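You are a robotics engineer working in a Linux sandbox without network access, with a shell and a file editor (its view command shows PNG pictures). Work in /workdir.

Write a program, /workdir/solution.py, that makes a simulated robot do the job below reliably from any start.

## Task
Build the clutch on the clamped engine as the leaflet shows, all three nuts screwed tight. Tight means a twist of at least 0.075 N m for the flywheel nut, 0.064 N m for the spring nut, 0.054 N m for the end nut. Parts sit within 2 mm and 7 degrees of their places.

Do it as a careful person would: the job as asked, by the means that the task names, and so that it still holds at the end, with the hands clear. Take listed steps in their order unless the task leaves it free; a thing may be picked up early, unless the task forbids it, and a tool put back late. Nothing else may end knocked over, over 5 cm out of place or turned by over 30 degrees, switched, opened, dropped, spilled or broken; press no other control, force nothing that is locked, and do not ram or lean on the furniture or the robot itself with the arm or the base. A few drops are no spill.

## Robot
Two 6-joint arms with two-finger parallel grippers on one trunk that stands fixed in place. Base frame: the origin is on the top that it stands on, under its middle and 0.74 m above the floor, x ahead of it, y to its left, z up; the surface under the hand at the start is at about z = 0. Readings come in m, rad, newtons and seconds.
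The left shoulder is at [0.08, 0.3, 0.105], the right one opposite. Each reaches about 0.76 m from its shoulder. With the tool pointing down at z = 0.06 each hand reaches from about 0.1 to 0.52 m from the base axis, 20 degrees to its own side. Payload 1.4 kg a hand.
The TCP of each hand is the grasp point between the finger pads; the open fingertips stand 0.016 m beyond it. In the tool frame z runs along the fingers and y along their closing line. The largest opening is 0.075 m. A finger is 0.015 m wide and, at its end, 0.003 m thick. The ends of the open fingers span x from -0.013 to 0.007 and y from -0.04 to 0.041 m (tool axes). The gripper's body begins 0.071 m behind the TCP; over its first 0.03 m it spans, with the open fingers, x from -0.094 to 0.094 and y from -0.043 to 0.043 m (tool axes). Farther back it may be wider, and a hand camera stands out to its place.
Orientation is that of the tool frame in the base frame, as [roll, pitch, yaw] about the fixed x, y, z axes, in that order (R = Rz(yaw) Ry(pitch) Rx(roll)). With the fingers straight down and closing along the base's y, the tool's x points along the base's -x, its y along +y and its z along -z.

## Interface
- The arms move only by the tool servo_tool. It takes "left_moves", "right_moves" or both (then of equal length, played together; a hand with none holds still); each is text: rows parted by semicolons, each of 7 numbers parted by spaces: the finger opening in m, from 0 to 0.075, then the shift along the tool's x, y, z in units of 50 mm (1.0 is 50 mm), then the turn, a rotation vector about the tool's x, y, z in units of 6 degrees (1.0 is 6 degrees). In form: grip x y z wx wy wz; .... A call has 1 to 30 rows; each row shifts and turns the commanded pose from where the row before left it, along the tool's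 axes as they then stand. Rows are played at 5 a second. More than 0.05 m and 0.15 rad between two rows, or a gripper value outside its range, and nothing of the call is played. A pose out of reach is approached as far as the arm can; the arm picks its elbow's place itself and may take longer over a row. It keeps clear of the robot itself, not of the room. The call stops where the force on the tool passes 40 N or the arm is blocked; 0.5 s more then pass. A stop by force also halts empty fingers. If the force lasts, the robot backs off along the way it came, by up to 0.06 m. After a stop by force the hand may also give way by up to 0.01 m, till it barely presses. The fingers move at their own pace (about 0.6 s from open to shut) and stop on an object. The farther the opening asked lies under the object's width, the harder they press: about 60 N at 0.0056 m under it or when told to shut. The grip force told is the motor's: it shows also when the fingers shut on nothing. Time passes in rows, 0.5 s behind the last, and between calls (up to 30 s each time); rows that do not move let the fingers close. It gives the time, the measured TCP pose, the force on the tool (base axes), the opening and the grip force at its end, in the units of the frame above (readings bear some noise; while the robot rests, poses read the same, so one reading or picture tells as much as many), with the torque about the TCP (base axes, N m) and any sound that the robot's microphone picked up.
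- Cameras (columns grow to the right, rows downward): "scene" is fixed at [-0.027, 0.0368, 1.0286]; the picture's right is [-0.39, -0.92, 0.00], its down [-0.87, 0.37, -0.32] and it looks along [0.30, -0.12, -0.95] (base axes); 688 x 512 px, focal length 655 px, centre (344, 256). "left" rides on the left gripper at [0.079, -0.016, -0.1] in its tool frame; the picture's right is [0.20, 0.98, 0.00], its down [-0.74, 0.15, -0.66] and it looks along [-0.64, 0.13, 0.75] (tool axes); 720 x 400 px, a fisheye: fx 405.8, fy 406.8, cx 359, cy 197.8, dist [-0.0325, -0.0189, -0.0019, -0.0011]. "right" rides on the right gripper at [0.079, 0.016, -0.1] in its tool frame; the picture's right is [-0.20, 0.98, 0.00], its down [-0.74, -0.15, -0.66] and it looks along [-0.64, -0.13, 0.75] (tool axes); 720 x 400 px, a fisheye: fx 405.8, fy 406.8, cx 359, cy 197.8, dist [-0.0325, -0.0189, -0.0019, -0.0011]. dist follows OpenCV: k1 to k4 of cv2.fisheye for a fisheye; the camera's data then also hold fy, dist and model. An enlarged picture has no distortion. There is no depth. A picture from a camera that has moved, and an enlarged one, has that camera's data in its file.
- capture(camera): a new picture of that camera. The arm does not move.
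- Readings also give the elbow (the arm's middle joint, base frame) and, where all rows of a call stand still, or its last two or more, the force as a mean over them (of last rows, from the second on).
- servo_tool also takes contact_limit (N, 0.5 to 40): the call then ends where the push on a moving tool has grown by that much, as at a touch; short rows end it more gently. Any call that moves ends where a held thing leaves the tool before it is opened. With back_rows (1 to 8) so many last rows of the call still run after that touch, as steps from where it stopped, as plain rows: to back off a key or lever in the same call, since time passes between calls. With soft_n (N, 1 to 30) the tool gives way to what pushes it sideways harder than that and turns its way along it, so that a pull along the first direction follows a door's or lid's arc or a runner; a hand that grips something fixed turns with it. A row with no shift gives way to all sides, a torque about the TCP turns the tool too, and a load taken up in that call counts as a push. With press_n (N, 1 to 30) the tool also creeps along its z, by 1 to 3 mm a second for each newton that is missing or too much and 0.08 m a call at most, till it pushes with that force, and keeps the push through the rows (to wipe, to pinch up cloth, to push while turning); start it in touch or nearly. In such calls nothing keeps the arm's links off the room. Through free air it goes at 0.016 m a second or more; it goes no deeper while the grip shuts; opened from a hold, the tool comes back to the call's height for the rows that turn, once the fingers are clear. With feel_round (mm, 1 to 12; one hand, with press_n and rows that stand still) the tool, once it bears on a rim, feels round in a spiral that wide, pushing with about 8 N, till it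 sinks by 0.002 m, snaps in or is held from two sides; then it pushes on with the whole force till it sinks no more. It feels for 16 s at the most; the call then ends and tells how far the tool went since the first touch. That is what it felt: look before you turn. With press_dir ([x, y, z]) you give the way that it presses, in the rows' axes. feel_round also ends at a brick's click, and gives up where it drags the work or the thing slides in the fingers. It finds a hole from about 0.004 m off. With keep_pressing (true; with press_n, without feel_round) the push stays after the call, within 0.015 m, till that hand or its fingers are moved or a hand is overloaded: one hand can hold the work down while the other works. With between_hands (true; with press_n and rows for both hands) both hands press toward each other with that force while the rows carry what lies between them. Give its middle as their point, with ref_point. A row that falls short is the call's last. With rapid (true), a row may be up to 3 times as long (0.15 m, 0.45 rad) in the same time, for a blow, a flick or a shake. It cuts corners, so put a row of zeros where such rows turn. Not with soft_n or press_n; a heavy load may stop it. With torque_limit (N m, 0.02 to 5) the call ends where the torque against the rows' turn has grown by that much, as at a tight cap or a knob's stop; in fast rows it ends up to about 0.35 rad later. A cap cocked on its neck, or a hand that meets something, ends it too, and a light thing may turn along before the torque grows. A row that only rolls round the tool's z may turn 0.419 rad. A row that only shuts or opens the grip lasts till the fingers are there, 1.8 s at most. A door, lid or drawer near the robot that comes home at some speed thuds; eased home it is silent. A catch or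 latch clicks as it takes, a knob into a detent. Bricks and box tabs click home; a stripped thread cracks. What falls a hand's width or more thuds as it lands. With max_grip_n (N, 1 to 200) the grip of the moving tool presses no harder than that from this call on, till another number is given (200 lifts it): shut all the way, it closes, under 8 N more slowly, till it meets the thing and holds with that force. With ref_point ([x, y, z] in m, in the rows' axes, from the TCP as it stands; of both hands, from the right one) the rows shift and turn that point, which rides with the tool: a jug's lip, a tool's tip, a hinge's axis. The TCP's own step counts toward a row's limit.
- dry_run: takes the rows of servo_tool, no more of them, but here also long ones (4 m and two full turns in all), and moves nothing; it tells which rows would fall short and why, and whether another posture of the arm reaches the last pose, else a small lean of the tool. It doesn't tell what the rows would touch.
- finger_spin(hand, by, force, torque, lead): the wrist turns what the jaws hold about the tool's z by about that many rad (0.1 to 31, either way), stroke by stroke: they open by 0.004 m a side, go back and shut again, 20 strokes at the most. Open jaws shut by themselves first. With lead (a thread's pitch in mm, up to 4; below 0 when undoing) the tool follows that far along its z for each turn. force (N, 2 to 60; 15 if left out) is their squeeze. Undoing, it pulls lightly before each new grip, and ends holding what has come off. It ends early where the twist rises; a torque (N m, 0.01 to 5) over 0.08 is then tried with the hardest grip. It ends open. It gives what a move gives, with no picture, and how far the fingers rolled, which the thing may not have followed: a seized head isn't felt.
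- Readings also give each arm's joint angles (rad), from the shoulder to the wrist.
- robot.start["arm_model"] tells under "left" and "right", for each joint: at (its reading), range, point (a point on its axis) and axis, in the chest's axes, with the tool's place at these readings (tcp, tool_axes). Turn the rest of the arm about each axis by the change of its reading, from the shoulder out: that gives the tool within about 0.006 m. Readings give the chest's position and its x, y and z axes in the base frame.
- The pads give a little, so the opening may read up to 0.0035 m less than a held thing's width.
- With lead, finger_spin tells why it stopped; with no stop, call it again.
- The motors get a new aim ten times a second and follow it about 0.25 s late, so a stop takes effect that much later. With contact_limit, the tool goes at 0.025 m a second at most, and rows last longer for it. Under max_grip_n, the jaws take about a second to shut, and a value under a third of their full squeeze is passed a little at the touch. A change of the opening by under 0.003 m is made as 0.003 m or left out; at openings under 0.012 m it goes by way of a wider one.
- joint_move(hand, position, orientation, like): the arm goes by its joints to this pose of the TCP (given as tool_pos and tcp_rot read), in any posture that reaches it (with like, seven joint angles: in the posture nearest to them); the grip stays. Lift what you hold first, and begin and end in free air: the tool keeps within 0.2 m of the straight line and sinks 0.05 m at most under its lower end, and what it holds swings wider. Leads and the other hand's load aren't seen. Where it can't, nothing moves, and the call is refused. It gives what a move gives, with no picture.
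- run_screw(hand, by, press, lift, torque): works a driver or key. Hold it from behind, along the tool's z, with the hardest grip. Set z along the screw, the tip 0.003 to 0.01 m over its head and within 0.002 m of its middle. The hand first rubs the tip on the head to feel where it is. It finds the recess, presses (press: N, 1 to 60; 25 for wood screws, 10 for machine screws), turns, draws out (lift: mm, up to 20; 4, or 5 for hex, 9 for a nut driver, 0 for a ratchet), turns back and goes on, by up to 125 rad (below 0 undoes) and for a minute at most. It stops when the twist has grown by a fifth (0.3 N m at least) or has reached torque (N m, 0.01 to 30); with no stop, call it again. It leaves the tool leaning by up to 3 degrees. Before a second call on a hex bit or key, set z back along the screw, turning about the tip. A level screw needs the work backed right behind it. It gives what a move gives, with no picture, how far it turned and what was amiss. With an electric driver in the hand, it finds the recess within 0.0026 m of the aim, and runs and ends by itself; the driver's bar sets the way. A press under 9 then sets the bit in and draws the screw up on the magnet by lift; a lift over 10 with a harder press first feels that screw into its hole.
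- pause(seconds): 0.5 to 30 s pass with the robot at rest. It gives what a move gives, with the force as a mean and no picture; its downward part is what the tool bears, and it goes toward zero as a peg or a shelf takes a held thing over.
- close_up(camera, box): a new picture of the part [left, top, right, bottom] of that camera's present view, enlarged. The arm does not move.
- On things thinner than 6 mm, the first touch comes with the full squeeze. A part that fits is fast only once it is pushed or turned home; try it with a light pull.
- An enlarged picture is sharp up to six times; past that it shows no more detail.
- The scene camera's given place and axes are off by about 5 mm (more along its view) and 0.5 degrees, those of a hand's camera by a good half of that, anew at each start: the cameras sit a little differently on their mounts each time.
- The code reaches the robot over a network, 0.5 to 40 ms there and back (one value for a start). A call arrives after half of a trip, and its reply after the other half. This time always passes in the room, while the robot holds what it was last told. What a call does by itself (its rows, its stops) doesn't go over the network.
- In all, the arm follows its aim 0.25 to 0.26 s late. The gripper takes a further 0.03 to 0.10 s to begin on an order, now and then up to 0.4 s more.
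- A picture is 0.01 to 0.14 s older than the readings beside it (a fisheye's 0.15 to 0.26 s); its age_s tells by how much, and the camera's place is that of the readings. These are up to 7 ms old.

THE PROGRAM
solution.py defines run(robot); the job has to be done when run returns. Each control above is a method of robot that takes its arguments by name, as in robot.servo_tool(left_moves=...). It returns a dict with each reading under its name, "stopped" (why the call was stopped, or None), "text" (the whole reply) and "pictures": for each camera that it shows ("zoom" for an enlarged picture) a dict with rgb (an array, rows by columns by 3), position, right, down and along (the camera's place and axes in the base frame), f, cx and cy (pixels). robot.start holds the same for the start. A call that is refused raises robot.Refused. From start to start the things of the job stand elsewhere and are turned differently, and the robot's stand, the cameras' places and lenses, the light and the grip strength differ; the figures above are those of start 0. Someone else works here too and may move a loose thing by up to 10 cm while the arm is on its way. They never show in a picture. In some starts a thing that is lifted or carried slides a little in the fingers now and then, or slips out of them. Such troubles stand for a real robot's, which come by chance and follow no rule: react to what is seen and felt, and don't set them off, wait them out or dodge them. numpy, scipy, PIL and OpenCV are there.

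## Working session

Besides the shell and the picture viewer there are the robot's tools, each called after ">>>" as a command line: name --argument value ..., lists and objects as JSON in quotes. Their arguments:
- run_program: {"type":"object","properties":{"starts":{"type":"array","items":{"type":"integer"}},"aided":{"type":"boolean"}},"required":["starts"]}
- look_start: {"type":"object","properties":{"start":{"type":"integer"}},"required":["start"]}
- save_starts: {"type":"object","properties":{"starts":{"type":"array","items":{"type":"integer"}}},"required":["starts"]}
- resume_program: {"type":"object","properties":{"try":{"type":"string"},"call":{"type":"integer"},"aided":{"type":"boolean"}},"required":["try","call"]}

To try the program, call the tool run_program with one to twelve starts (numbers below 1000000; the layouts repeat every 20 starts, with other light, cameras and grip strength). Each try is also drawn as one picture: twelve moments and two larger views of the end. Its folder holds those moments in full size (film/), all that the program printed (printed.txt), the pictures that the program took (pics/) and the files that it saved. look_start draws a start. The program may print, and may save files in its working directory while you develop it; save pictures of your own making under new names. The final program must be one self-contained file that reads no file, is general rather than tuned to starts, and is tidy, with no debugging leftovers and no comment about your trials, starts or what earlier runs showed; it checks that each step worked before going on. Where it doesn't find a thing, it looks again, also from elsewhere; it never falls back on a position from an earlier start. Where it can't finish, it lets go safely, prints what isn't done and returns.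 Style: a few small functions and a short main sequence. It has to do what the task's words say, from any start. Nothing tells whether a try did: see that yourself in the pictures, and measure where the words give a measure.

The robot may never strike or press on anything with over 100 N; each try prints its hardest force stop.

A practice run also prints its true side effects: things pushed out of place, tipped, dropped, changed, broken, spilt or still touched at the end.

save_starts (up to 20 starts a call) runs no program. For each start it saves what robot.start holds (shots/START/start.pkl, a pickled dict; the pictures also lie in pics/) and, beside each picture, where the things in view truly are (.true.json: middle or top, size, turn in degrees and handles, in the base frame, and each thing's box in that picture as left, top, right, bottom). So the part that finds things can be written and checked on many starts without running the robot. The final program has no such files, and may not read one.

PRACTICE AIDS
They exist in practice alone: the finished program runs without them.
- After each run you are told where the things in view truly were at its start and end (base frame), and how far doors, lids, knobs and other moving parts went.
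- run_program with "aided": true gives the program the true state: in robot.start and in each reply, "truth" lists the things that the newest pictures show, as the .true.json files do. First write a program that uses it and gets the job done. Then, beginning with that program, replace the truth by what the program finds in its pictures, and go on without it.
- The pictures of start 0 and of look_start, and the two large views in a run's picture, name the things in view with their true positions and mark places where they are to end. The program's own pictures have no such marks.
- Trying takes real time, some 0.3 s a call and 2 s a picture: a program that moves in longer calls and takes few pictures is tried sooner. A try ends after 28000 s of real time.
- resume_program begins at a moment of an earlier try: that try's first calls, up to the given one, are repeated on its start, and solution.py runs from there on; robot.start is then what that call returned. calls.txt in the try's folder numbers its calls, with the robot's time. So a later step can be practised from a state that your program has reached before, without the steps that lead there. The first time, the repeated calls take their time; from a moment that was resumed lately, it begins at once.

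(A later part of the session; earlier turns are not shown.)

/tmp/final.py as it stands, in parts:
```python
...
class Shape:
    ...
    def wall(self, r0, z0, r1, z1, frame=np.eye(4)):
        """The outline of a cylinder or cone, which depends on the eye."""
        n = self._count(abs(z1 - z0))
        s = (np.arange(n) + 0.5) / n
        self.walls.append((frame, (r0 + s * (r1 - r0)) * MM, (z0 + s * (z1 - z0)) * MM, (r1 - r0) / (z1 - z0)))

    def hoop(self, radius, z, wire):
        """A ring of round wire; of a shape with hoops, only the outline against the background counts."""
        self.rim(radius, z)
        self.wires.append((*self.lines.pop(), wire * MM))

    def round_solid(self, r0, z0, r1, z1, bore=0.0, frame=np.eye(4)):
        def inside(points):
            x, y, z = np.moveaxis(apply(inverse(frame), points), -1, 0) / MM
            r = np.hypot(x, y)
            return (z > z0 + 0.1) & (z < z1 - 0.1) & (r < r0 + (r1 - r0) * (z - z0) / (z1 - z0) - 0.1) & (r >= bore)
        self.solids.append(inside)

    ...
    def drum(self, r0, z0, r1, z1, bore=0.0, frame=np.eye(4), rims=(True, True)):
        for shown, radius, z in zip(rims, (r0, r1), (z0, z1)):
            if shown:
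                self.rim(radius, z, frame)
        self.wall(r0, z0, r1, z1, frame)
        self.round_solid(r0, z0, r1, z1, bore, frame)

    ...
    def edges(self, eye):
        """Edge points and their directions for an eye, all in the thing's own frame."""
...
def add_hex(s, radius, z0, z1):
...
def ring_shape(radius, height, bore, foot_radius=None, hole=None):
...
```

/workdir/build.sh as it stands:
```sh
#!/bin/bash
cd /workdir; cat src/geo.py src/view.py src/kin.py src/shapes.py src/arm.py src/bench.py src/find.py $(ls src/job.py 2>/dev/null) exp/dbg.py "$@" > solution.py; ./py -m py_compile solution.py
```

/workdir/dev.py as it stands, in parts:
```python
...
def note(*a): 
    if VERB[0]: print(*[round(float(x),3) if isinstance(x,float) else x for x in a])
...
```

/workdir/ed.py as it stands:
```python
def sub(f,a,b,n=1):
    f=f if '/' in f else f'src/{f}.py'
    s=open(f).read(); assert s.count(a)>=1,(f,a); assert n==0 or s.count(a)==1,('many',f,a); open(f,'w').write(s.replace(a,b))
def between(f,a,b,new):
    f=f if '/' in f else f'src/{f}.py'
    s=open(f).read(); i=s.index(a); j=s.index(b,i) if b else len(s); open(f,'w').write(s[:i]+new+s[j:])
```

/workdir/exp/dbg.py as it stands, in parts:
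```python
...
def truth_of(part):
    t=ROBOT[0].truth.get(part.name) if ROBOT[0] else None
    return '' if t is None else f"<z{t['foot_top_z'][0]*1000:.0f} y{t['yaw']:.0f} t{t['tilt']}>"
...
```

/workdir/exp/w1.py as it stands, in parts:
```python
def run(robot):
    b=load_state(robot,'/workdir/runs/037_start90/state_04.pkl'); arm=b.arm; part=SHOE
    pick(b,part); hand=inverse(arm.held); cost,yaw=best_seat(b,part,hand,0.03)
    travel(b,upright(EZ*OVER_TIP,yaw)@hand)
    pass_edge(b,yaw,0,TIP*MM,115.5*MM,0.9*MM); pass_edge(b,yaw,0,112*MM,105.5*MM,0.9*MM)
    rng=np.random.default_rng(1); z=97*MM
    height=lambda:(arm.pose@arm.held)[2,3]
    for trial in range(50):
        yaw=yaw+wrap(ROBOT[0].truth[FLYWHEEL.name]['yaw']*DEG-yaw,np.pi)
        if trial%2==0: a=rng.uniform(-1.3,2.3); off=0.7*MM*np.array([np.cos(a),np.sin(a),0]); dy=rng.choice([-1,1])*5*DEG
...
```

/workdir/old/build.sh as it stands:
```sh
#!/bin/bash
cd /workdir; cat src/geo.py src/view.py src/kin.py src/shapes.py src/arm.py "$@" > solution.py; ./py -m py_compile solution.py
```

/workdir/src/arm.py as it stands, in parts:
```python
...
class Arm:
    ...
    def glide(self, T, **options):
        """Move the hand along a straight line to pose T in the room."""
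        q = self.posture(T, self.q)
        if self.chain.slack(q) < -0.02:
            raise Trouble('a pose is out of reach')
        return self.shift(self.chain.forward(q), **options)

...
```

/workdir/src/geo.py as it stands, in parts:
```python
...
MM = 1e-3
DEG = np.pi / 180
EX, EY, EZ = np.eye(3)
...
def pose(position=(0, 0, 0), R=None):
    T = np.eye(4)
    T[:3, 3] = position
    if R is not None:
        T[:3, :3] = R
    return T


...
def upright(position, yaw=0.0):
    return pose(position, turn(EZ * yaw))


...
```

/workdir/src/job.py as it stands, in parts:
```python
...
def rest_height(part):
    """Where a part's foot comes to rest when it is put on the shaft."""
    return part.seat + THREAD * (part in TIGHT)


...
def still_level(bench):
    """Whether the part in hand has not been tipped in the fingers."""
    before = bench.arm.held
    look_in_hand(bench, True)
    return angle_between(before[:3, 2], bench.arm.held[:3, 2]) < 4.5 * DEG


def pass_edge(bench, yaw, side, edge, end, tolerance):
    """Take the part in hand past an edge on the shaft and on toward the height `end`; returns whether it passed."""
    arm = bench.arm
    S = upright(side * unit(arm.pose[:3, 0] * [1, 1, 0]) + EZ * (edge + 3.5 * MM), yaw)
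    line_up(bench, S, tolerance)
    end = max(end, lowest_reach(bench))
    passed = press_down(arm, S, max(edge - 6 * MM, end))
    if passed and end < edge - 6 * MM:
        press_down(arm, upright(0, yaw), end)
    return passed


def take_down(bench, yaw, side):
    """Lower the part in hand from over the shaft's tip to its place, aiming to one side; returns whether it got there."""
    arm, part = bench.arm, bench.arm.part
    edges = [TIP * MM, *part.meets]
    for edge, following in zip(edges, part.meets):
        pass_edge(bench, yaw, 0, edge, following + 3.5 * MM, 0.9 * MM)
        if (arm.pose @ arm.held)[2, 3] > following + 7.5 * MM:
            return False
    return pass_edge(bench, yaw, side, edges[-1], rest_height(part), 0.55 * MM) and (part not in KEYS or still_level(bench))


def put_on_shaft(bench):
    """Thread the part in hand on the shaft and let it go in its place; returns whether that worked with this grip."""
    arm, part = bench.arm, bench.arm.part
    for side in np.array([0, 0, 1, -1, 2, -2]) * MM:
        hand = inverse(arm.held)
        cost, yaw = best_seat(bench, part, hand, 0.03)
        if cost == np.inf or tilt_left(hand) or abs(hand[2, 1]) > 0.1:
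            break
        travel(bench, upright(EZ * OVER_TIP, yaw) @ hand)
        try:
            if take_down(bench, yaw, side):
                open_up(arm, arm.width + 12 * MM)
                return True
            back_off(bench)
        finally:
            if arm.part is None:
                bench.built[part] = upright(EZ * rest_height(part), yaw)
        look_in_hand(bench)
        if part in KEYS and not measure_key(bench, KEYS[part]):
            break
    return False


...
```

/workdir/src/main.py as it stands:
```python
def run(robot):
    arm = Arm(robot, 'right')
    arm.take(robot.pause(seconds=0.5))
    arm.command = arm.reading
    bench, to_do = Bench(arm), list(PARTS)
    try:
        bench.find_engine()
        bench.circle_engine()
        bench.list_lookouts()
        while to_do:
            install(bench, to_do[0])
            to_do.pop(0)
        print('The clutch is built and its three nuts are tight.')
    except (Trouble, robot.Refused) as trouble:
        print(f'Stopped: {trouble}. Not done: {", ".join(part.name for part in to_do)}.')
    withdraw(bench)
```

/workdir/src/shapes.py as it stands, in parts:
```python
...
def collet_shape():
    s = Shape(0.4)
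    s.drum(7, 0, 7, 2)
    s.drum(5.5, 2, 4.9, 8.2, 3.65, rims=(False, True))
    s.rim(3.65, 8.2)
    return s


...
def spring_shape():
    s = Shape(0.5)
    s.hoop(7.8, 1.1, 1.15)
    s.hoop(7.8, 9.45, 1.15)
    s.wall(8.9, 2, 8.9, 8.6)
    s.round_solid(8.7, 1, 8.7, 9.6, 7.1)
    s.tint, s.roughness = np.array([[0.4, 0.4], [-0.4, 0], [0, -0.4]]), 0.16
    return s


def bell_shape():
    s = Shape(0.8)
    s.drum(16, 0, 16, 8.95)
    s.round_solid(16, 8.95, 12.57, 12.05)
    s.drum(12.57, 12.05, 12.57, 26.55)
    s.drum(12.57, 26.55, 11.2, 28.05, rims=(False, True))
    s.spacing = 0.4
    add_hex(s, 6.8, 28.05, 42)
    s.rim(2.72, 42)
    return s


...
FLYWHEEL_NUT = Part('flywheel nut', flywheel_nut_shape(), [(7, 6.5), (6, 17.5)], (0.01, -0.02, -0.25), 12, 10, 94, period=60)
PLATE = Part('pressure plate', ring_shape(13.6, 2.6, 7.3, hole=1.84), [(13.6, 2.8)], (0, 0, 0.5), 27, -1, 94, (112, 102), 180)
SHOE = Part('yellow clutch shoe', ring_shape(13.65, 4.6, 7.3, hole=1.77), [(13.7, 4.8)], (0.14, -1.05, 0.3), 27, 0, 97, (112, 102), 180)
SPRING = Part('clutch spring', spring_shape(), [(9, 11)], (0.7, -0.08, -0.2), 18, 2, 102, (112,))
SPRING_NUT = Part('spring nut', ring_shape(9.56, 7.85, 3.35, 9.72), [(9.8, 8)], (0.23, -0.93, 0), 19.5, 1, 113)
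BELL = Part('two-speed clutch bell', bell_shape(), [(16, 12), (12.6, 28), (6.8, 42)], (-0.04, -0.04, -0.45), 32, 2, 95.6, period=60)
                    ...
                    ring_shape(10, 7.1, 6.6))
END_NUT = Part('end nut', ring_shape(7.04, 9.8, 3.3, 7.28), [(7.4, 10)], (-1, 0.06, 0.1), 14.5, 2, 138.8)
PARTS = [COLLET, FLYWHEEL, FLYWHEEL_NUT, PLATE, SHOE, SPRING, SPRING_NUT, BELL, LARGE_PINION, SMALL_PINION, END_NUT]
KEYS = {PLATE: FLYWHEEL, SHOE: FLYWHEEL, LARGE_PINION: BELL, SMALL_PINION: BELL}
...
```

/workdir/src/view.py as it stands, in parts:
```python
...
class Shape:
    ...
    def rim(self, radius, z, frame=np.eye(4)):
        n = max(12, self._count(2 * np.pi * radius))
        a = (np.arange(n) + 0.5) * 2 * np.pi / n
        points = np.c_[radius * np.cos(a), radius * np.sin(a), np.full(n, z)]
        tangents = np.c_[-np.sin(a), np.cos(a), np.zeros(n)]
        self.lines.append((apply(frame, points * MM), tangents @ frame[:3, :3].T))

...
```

```bash
cd /workdir; cat > /tmp/e.py <<'EOF'
import sys; sys.path.insert(0,'/workdir')
from ed import *
sub('shapes','''    s.drum(7, 0, 7, 2)
    s.drum(5.5, 2, 4.9, 8.2, 3.65, rims=(False, True))
    s.rim(3.65, 8.2)''','''    s.drum(6.97, 0, 6.97, 2)
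    s.drum(5.48, 2, 4.88, 8.16, 3.63, rims=(False, True))
    s.rim(3.63, 8.16)''')
sub('shapes','''    s.hoop(7.8, 1.1, 1.15)
    s.hoop(7.8, 9.45, 1.15)
    s.wall(8.9, 2, 8.9, 8.6)
    s.round_solid(8.7, 1, 8.7, 9.6, 7.1)''','''    s.hoop(7.67, 1.1, 1.13)
    s.hoop(7.67, 9.3, 1.13)
    s.wall(8.75, 2, 8.75, 8.45)
    s.round_solid(8.55, 1, 8.55, 9.45, 6.98)''')
sub('shapes','''    s.drum(16, 0, 16, 8.95)
    s.round_solid(16, 8.95, 12.57, 12.05)
    s.drum(12.57, 12.05, 12.57, 26.55)
    s.drum(12.57, 26.55, 11.2, 28.05, rims=(False, True))
    s.spacing = 0.4
    add_hex(s, 6.8, 28.05, 42)
    s.rim(2.72, 42)''','''    s.drum(15.92, 0, 15.92, 8.9)
    s.round_solid(15.92, 8.9, 12.5, 12)
    s.drum(12.5, 12, 12.5, 26.4)
    s.drum(12.5, 26.4, 11.15, 27.9, rims=(False, True))
    s.spacing = 0.4
    add_hex(s, 6.77, 27.9, 41.8)
    s.rim(2.7, 41.8)''')
sub('shapes','ring_shape(13.6, 2.6, 7.3, hole=1.84)','ring_shape(13.57, 2.6, 7.28, hole=1.84)')
sub('shapes','ring_shape(13.65, 4.6, 7.3, hole=1.77)','ring_shape(13.6, 4.6, 7.28, hole=1.77)')
sub('shapes','ring_shape(9.56, 7.85, 3.35, 9.72)','ring_shape(9.49, 7.8, 3.32, 9.64)')
sub('shapes','ring_shape(7.04, 9.8, 3.3, 7.28)','ring_shape(6.98, 9.7, 3.27, 7.22)')
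sub('job','''def pass_edge(''','''def start_thread(arm):
    """Turn the nut in hand a little onto its thread; returns whether it then holds against a light pull."""
    foot = arm.pose @ arm.held
    turned = upright(0, -30 * DEG) @ arm.pose
    arm.glide(pose(-4 * MM * EZ) @ turned)
    arm.glide(pose(7 * MM * EZ) @ turned, step=3 * MM)
    rise = (arm.pose @ arm.held - foot)[2, 3]
    note('  pull', round(rise / MM, 1), arm.force, truth_of(arm.part))  #dbg
    if rise < 2 * MM:
        arm.glide(turned, step=3 * MM)
    return rise < 2 * MM


def pass_edge(''')
sub('job','''    return pass_edge(bench, yaw, side, edges[-1], rest_height(part), 0.55 * MM) and (part not in KEYS or still_level(bench))
''','''    if not pass_edge(bench, yaw, side, edges[-1], rest_height(part), 0.55 * MM):
        return False
    return start_thread(arm) if part is END_NUT else part not in KEYS or still_level(bench)
''')
sub('job','''    for side in np.array([0, 0, 1, -1, 2, -2]) * MM:''','''    for side in np.array([0, 0, 1, -1, 2, -2]) * (0.4 * MM if part in KEYS else MM):''')
EOF
./py /tmp/e.py; ./build.sh exp/w1.py
```

```text
(no output)
```

>>> resume_program --try "037_start90" --call 334 --aided true

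```text
start 90: the program ran to its end; ended at 1673 s after 665 calls; force stops 0; side effects: cl shoe is still touched; picture: runs/044_start90/film.png
truly, at the start (base frame, m): brass collet middle [0.219, 0.137, 0.021], turned -61.0 degrees; blue flywheel middle [0.347, -0.349, 0.008], turned 121.0 degrees; pressure plate middle [0.222, 0.085, 0.019], turned 14.0 degrees; yellow clutch shoe middle [0.275, -0.193, 0.02], turned 46.0 degrees; clutch spring middle [0.433, -0.043, 0.005], turned 20.0 degrees; two-speed clutch bell middle [0.154, -0.095, 0.021], turned 73.0 degrees; large pinion middle [0.374, -0.174, 0.021], turned 146.0 degrees; small pinion middle [0.322, 0.092, 0.021], turned 164.0 degrees; flywheel nut middle [0.186, -0.23, 0.007], turned -168.0 degrees; spring nut middle [0.324, -0.184, 0.021], turned -79.0 degrees; end nut middle [0.269, 0.14, 0.022], turned -86.0 degrees; long coil spring middle [0.377, 0.288, 0.034], turned -20.0 degrees; short coil spring middle [0.329, 0.288, 0.032], turned 120.0 degrees; thick spring collar middle [0.377, 0.338, 0.016], turned -90.0 degrees; thin spring collar middle [0.329, 0.338, 0.013], turned -90.0 degrees; spring cup middle [0.377, 0.388, 0.015], turned -90.0 degrees
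truly, at the end (base frame, m): blue flywheel middle [0.285, -0.081, 0.094], turned 93.0 degrees; pressure plate middle [0.285, -0.08, 0.095], turned -87.0 degrees; yellow clutch shoe middle [0.284, -0.082, 0.107], turned 96.0 degrees; clutch spring middle [0.433, -0.043, 0.005], turned 20.0 degrees; two-speed clutch bell middle [0.154, -0.095, 0.021], turned 73.0 degrees; large pinion middle [0.374, -0.174, 0.021], turned 146.0 degrees; small pinion middle [0.322, 0.092, 0.021], turned 164.0 degrees; flywheel nut middle [0.285, -0.08, 0.103], turned -117.0 degrees; spring nut middle [0.324, -0.184, 0.021], turned -79.0 degrees; end nut middle [0.269, 0.14, 0.022], turned -86.0 degrees; long coil spring middle [0.377, 0.288, 0.034], turned -20.0 degrees; short coil spring middle [0.329, 0.288, 0.032], turned 120.0 degrees; thick spring collar middle [0.377, 0.338, 0.016], turned -90.0 degrees; thin spring collar middle [0.329, 0.338, 0.013], turned -90.0 degrees; spring cup middle [0.377, 0.388, 0.015], turned -90.0 degrees; short coil spring middle [0.281, 0.288, 0.032], turned 50.0 degrees
```

```bash
cd /workdir; grep "RESULT" runs/044_start90/log.txt
```

```text
[391 730] RESULT A [0.6  0.36 0.  ] 5.0 102.6 [102.42 102.29] 12 <z102 y-177 t1> <z85 y171 t2>
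[407 756] RESULT C [0.6  0.36 0.  ] 5.0 102.1 [101.16  97.7 ] 15 <z98 y175 t0> <z85 y174 t2>
[417 774] RESULT A [ 0.5  -0.49  0.  ] 5.0 101.5 [101.56 101.58] 12 <z101 y179 t1> <z86 y177 t1>
[427 793] RESULT C [ 0.5  -0.49  0.  ] 5.0 101.8 [101.71 101.76] 14 <z101 y-177 t1> <z86 y-179 t0>
[443 818] RESULT A [-0.36  0.6   0.  ] -5.0 103.1 [102.94 101.48] 12 <z101 y175 t1> <z86 y173 t1>
[451 825] RESULT C [-0.36  0.6   0.  ] -5.0 98.1 [] 0 <z98 y170 t0> <z86 y173 t1>
[463 844] RESULT A [0.68 0.16 0.  ] -5.0 102.9 [102.78 102.92] 12 <z102 y167 t1> <z86 y178 t1>
[482 873] RESULT C [0.68 0.16 0.  ] -5.0 103.0 [101.63  98.42] 15 <z98 y173 t1> <z85 y171 t2>
[492 890] RESULT A [-0.08  0.7   0.  ] -5.0 102.3 [101.19 101.21] 12 <z101 y166 t1> <z86 y164 t1>
[508 917] RESULT C [-0.08  0.7   0.  ] -5.0 102.4 [101.15  97.75] 15 <z98 y160 t0> <z85 y158 t2>
[521 938] RESULT A [0.54 0.44 0.  ] -5.0 101.3 [101.42 101.46] 12 <z101 y153 t1> <z86 y150 t1>
[532 954] RESULT C [0.54 0.44 0.  ] -5.0 101.4 [98.38] 7 <z98 y147 t0> <z86 y146 t0>
[542 966] RESULT A [ 0.25 -0.65  0.  ] 5.0 101.6 [98.46] 6 <z98 y151 t0> <z86 y151 t0>
[552 986] RESULT C [ 0.25 -0.65  0.  ] 5.0 101.5 [101.54 101.66] 14 <z101 y156 t1> <z86 y156 t0>
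[564 1005] RESULT A [0.56 0.42 0.  ] 5.0 102.3 [101.45 101.76] 12 <z101 y160 t1> <z86 y159 t0>
[577 1028] RESULT C [0.56 0.42 0.  ] 5.0 102.3 [101.46 101.34] 15 <z101 y163 t1> <z86 y162 t0>
[590 1049] RESULT A [ 0.7  -0.08  0.  ] -5.0 102.6 [101.41 101.24] 12 <z101 y157 t1> <z86 y154 t2>
[599 1057] RESULT C [ 0.7  -0.08  0.  ] -5.0 98.6 [] 0 <z98 y152 t0> <z86 y155 t1>
[614 1080] RESULT A [ 0.68 -0.14  0.  ] 5.0 102.9 [102.5  102.45] 12 <z102 y158 t1> <z86 y157 t1>
[622 1087] RESULT C [ 0.68 -0.14  0.  ] 5.0 98.5 [] 0 <z98 y162 t0> <z86 y159 t0>
[628 1092] RESULT A [0.66 0.23 0.  ] 5.0 98.5 [] 0 <z98 y165 t0> <z86 y162 t0>
[636 1105] RESULT C [0.66 0.23 0.  ] 5.0 102.5 [98.4] 7 <z98 y168 t0> <z86 y167 t0>
[646 1122] RESULT A [0.69 0.11 0.  ] -5.0 101.9 [101.71 101.81] 12 <z101 y161 t1> <z85 y159 t1>
[658 1144] RESULT C [0.69 0.11 0.  ] -5.0 101.7 [101.41 101.48] 14 <z101 y154 t0> <z86 y152 t0>
[670 1163] RESULT A [ 0.59 -0.38  0.  ] 5.0 102.4 [102.15 101.48] 12 <z101 y157 t1> <z85 y154 t1>
[685 1188] RESULT C [ 0.59 -0.38  0.  ] 5.0 102.7 [101.39 101.41] 15 <z101 y160 t1> <z86 y157 t0>
[697 1207] RESULT A [0.12 0.69 0.  ] -5.0 102.8 [102.53 102.52] 12 <z102 y154 t1> <z85 y157 t2>
[705 1219] RESULT C [0.12 0.69 0.  ] -5.0 101.4 [98.64] 7 <z98 y151 t0> <z86 y152 t0>
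[715 1237] RESULT A [ 0.67 -0.2   0.  ] -5.0 102.4 [101.41 101.34] 12 <z101 y146 t0> <z86 y143 t1>
[723 1249] RESULT C [ 0.67 -0.2   0.  ] -5.0 101.7 [98.74] 7 <z98 y144 t0> <z85 y142 t2>
[747 1282] RESULT A [-0.43  0.55  0.  ] -5.0 102.9 [102.78 102.79] 12 <z102 y138 t0> <z85 y143 t2>
[760 1305] RESULT C [-0.43  0.55  0.  ] -5.0 102.8 [102. 102.] 15 <z101 y138 t0> <z86 y135 t1>
[773 1325] RESULT A [-0.39  0.58  0.  ] -5.0 101.4 [101.42 101.37] 12 <z101 y130 t1> <z86 y128 t1>
[783 1346] RESULT C [-0.39  0.58  0.  ] -5.0 101.6 [101.76 101.39] 14 <z101 y124 t1> <z86 y120 t0>
[796 1367] RESULT A [0.56 0.42 0.  ] 5.0 103.0 [102.63 102.64] 12 <z102 y128 t0> <z85 y114 t2>
[816 1388] RESULT C [0.56 0.42 0.  ] 5.0 98.3 [] 0 <z98 y119 t0> <z85 y116 t2>
[826 1405] RESULT A [ 0.67 -0.21  0.  ] 5.0 102.5 [102.42 102.56] 12 <z102 y122 t1> <z85 y110 t2>
[837 1422] RESULT C [ 0.67 -0.21  0.  ] 5.0 102.6 [98.68] 7 <z98 y115 t0> <z86 y115 t0>
[849 1441] RESULT A [-0.41  0.57  0.  ] -5.0 102.5 [102.64 102.66] 12 <z102 y110 t1> <z86 y115 t0>
[859 1461] RESULT C [-0.41  0.57  0.  ] -5.0 102.9 [101.61 101.54] 15 <z101 y110 t0> <z85 y110 t1>
[869 1478] RESULT A [0.59 0.37 0.  ] -5.0 102.4 [102.32 101.73] 12 <z101 y105 t0> <z86 y103 t1>
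[881 1499] RESULT C [0.59 0.37 0.  ] -5.0 101.1 [101.45 101.28] 14 <z101 y98 t1> <z86 y98 t1>
[891 1517] RESULT A [0.41 0.57 0.  ] -5.0 101.4 [101.69 101.56] 12 <z101 y93 t0> <z85 y92 t1>
[913 1550] RESULT C [0.41 0.57 0.  ] -5.0 101.3 [101.55 101.46] 15 <z101 y87 t1> <z86 y86 t0>
[928 1572] RESULT A [0.05 0.7  0.  ] -5.0 102.3 [102.37 102.55] 12 <z102 y81 t1> <z86 y88 t1>
[938 1586] RESULT C [0.05 0.7  0.  ] -5.0 102.5 [98.65] 7 <z98 y83 t0> <z86 y82 t0>
[961 1618] RESULT A [-0.29  0.64  0.  ] 5.0 102.8 [101.79 102.05] 12 <z101 y87 t1> <z86 y84 t1>
[979 1646] RESULT C [-0.29  0.64  0.  ] 5.0 102.5 [101.94  98.49] 15 <z98 y90 t0> <z85 y87 t2>
[992 1666] RESULT A [ 0.28 -0.64  0.  ] 5.0 102.3 [101.47 101.6 ] 12 <z101 y92 t1> <z86 y90 t1>
[998 1672] RESULT C [ 0.28 -0.64  0.  ] 5.0 98.7 [] 0 <z98 y96 t0> <z86 y93 t0>
```

```bash
cd /workdir; ls; wc -l src/*; cat build.sh final.sh; cat exp/j1.py
```

```text
__pycache__
arm0.py
build.sh
cam.py
dev.py
ed.py
exp
final.sh
kin.py
lg
mont.py
old
pics
py
runs
shots
solution.py
src
start0
v
  250 src/arm.py
  239 src/bench.py
  162 src/find.py
   90 src/geo.py
    6 src/head.py
  583 src/job.py
  124 src/kin.py
   16 src/main.py
  220 src/shapes.py
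  266 src/view.py
 1956 total
#!/bin/bash
cd /workdir; cat src/geo.py src/view.py src/kin.py src/shapes.py src/arm.py src/bench.py src/find.py $(ls src/job.py 2>/dev/null) exp/dbg.py "$@" > solution.py; ./py -m py_compile solution.py
#!/bin/bash
cd /workdir; cat src/head.py src/geo.py src/view.py src/kin.py src/shapes.py src/arm.py src/bench.py src/find.py src/job.py src/main.py | grep -v '#dbg' > ${1:-solution.py}; ./py -m py_compile ${1:-solution.py}
def run(robot):
    robot=Count(robot); arm=Arm(robot,'right'); arm.take(robot.pause(seconds=0.5)); arm.command=arm.reading
    b=Bench(arm); b.find_engine(); b.circle_engine(); set_origin(arm); b.list_lookouts()
    go(b,0)
```

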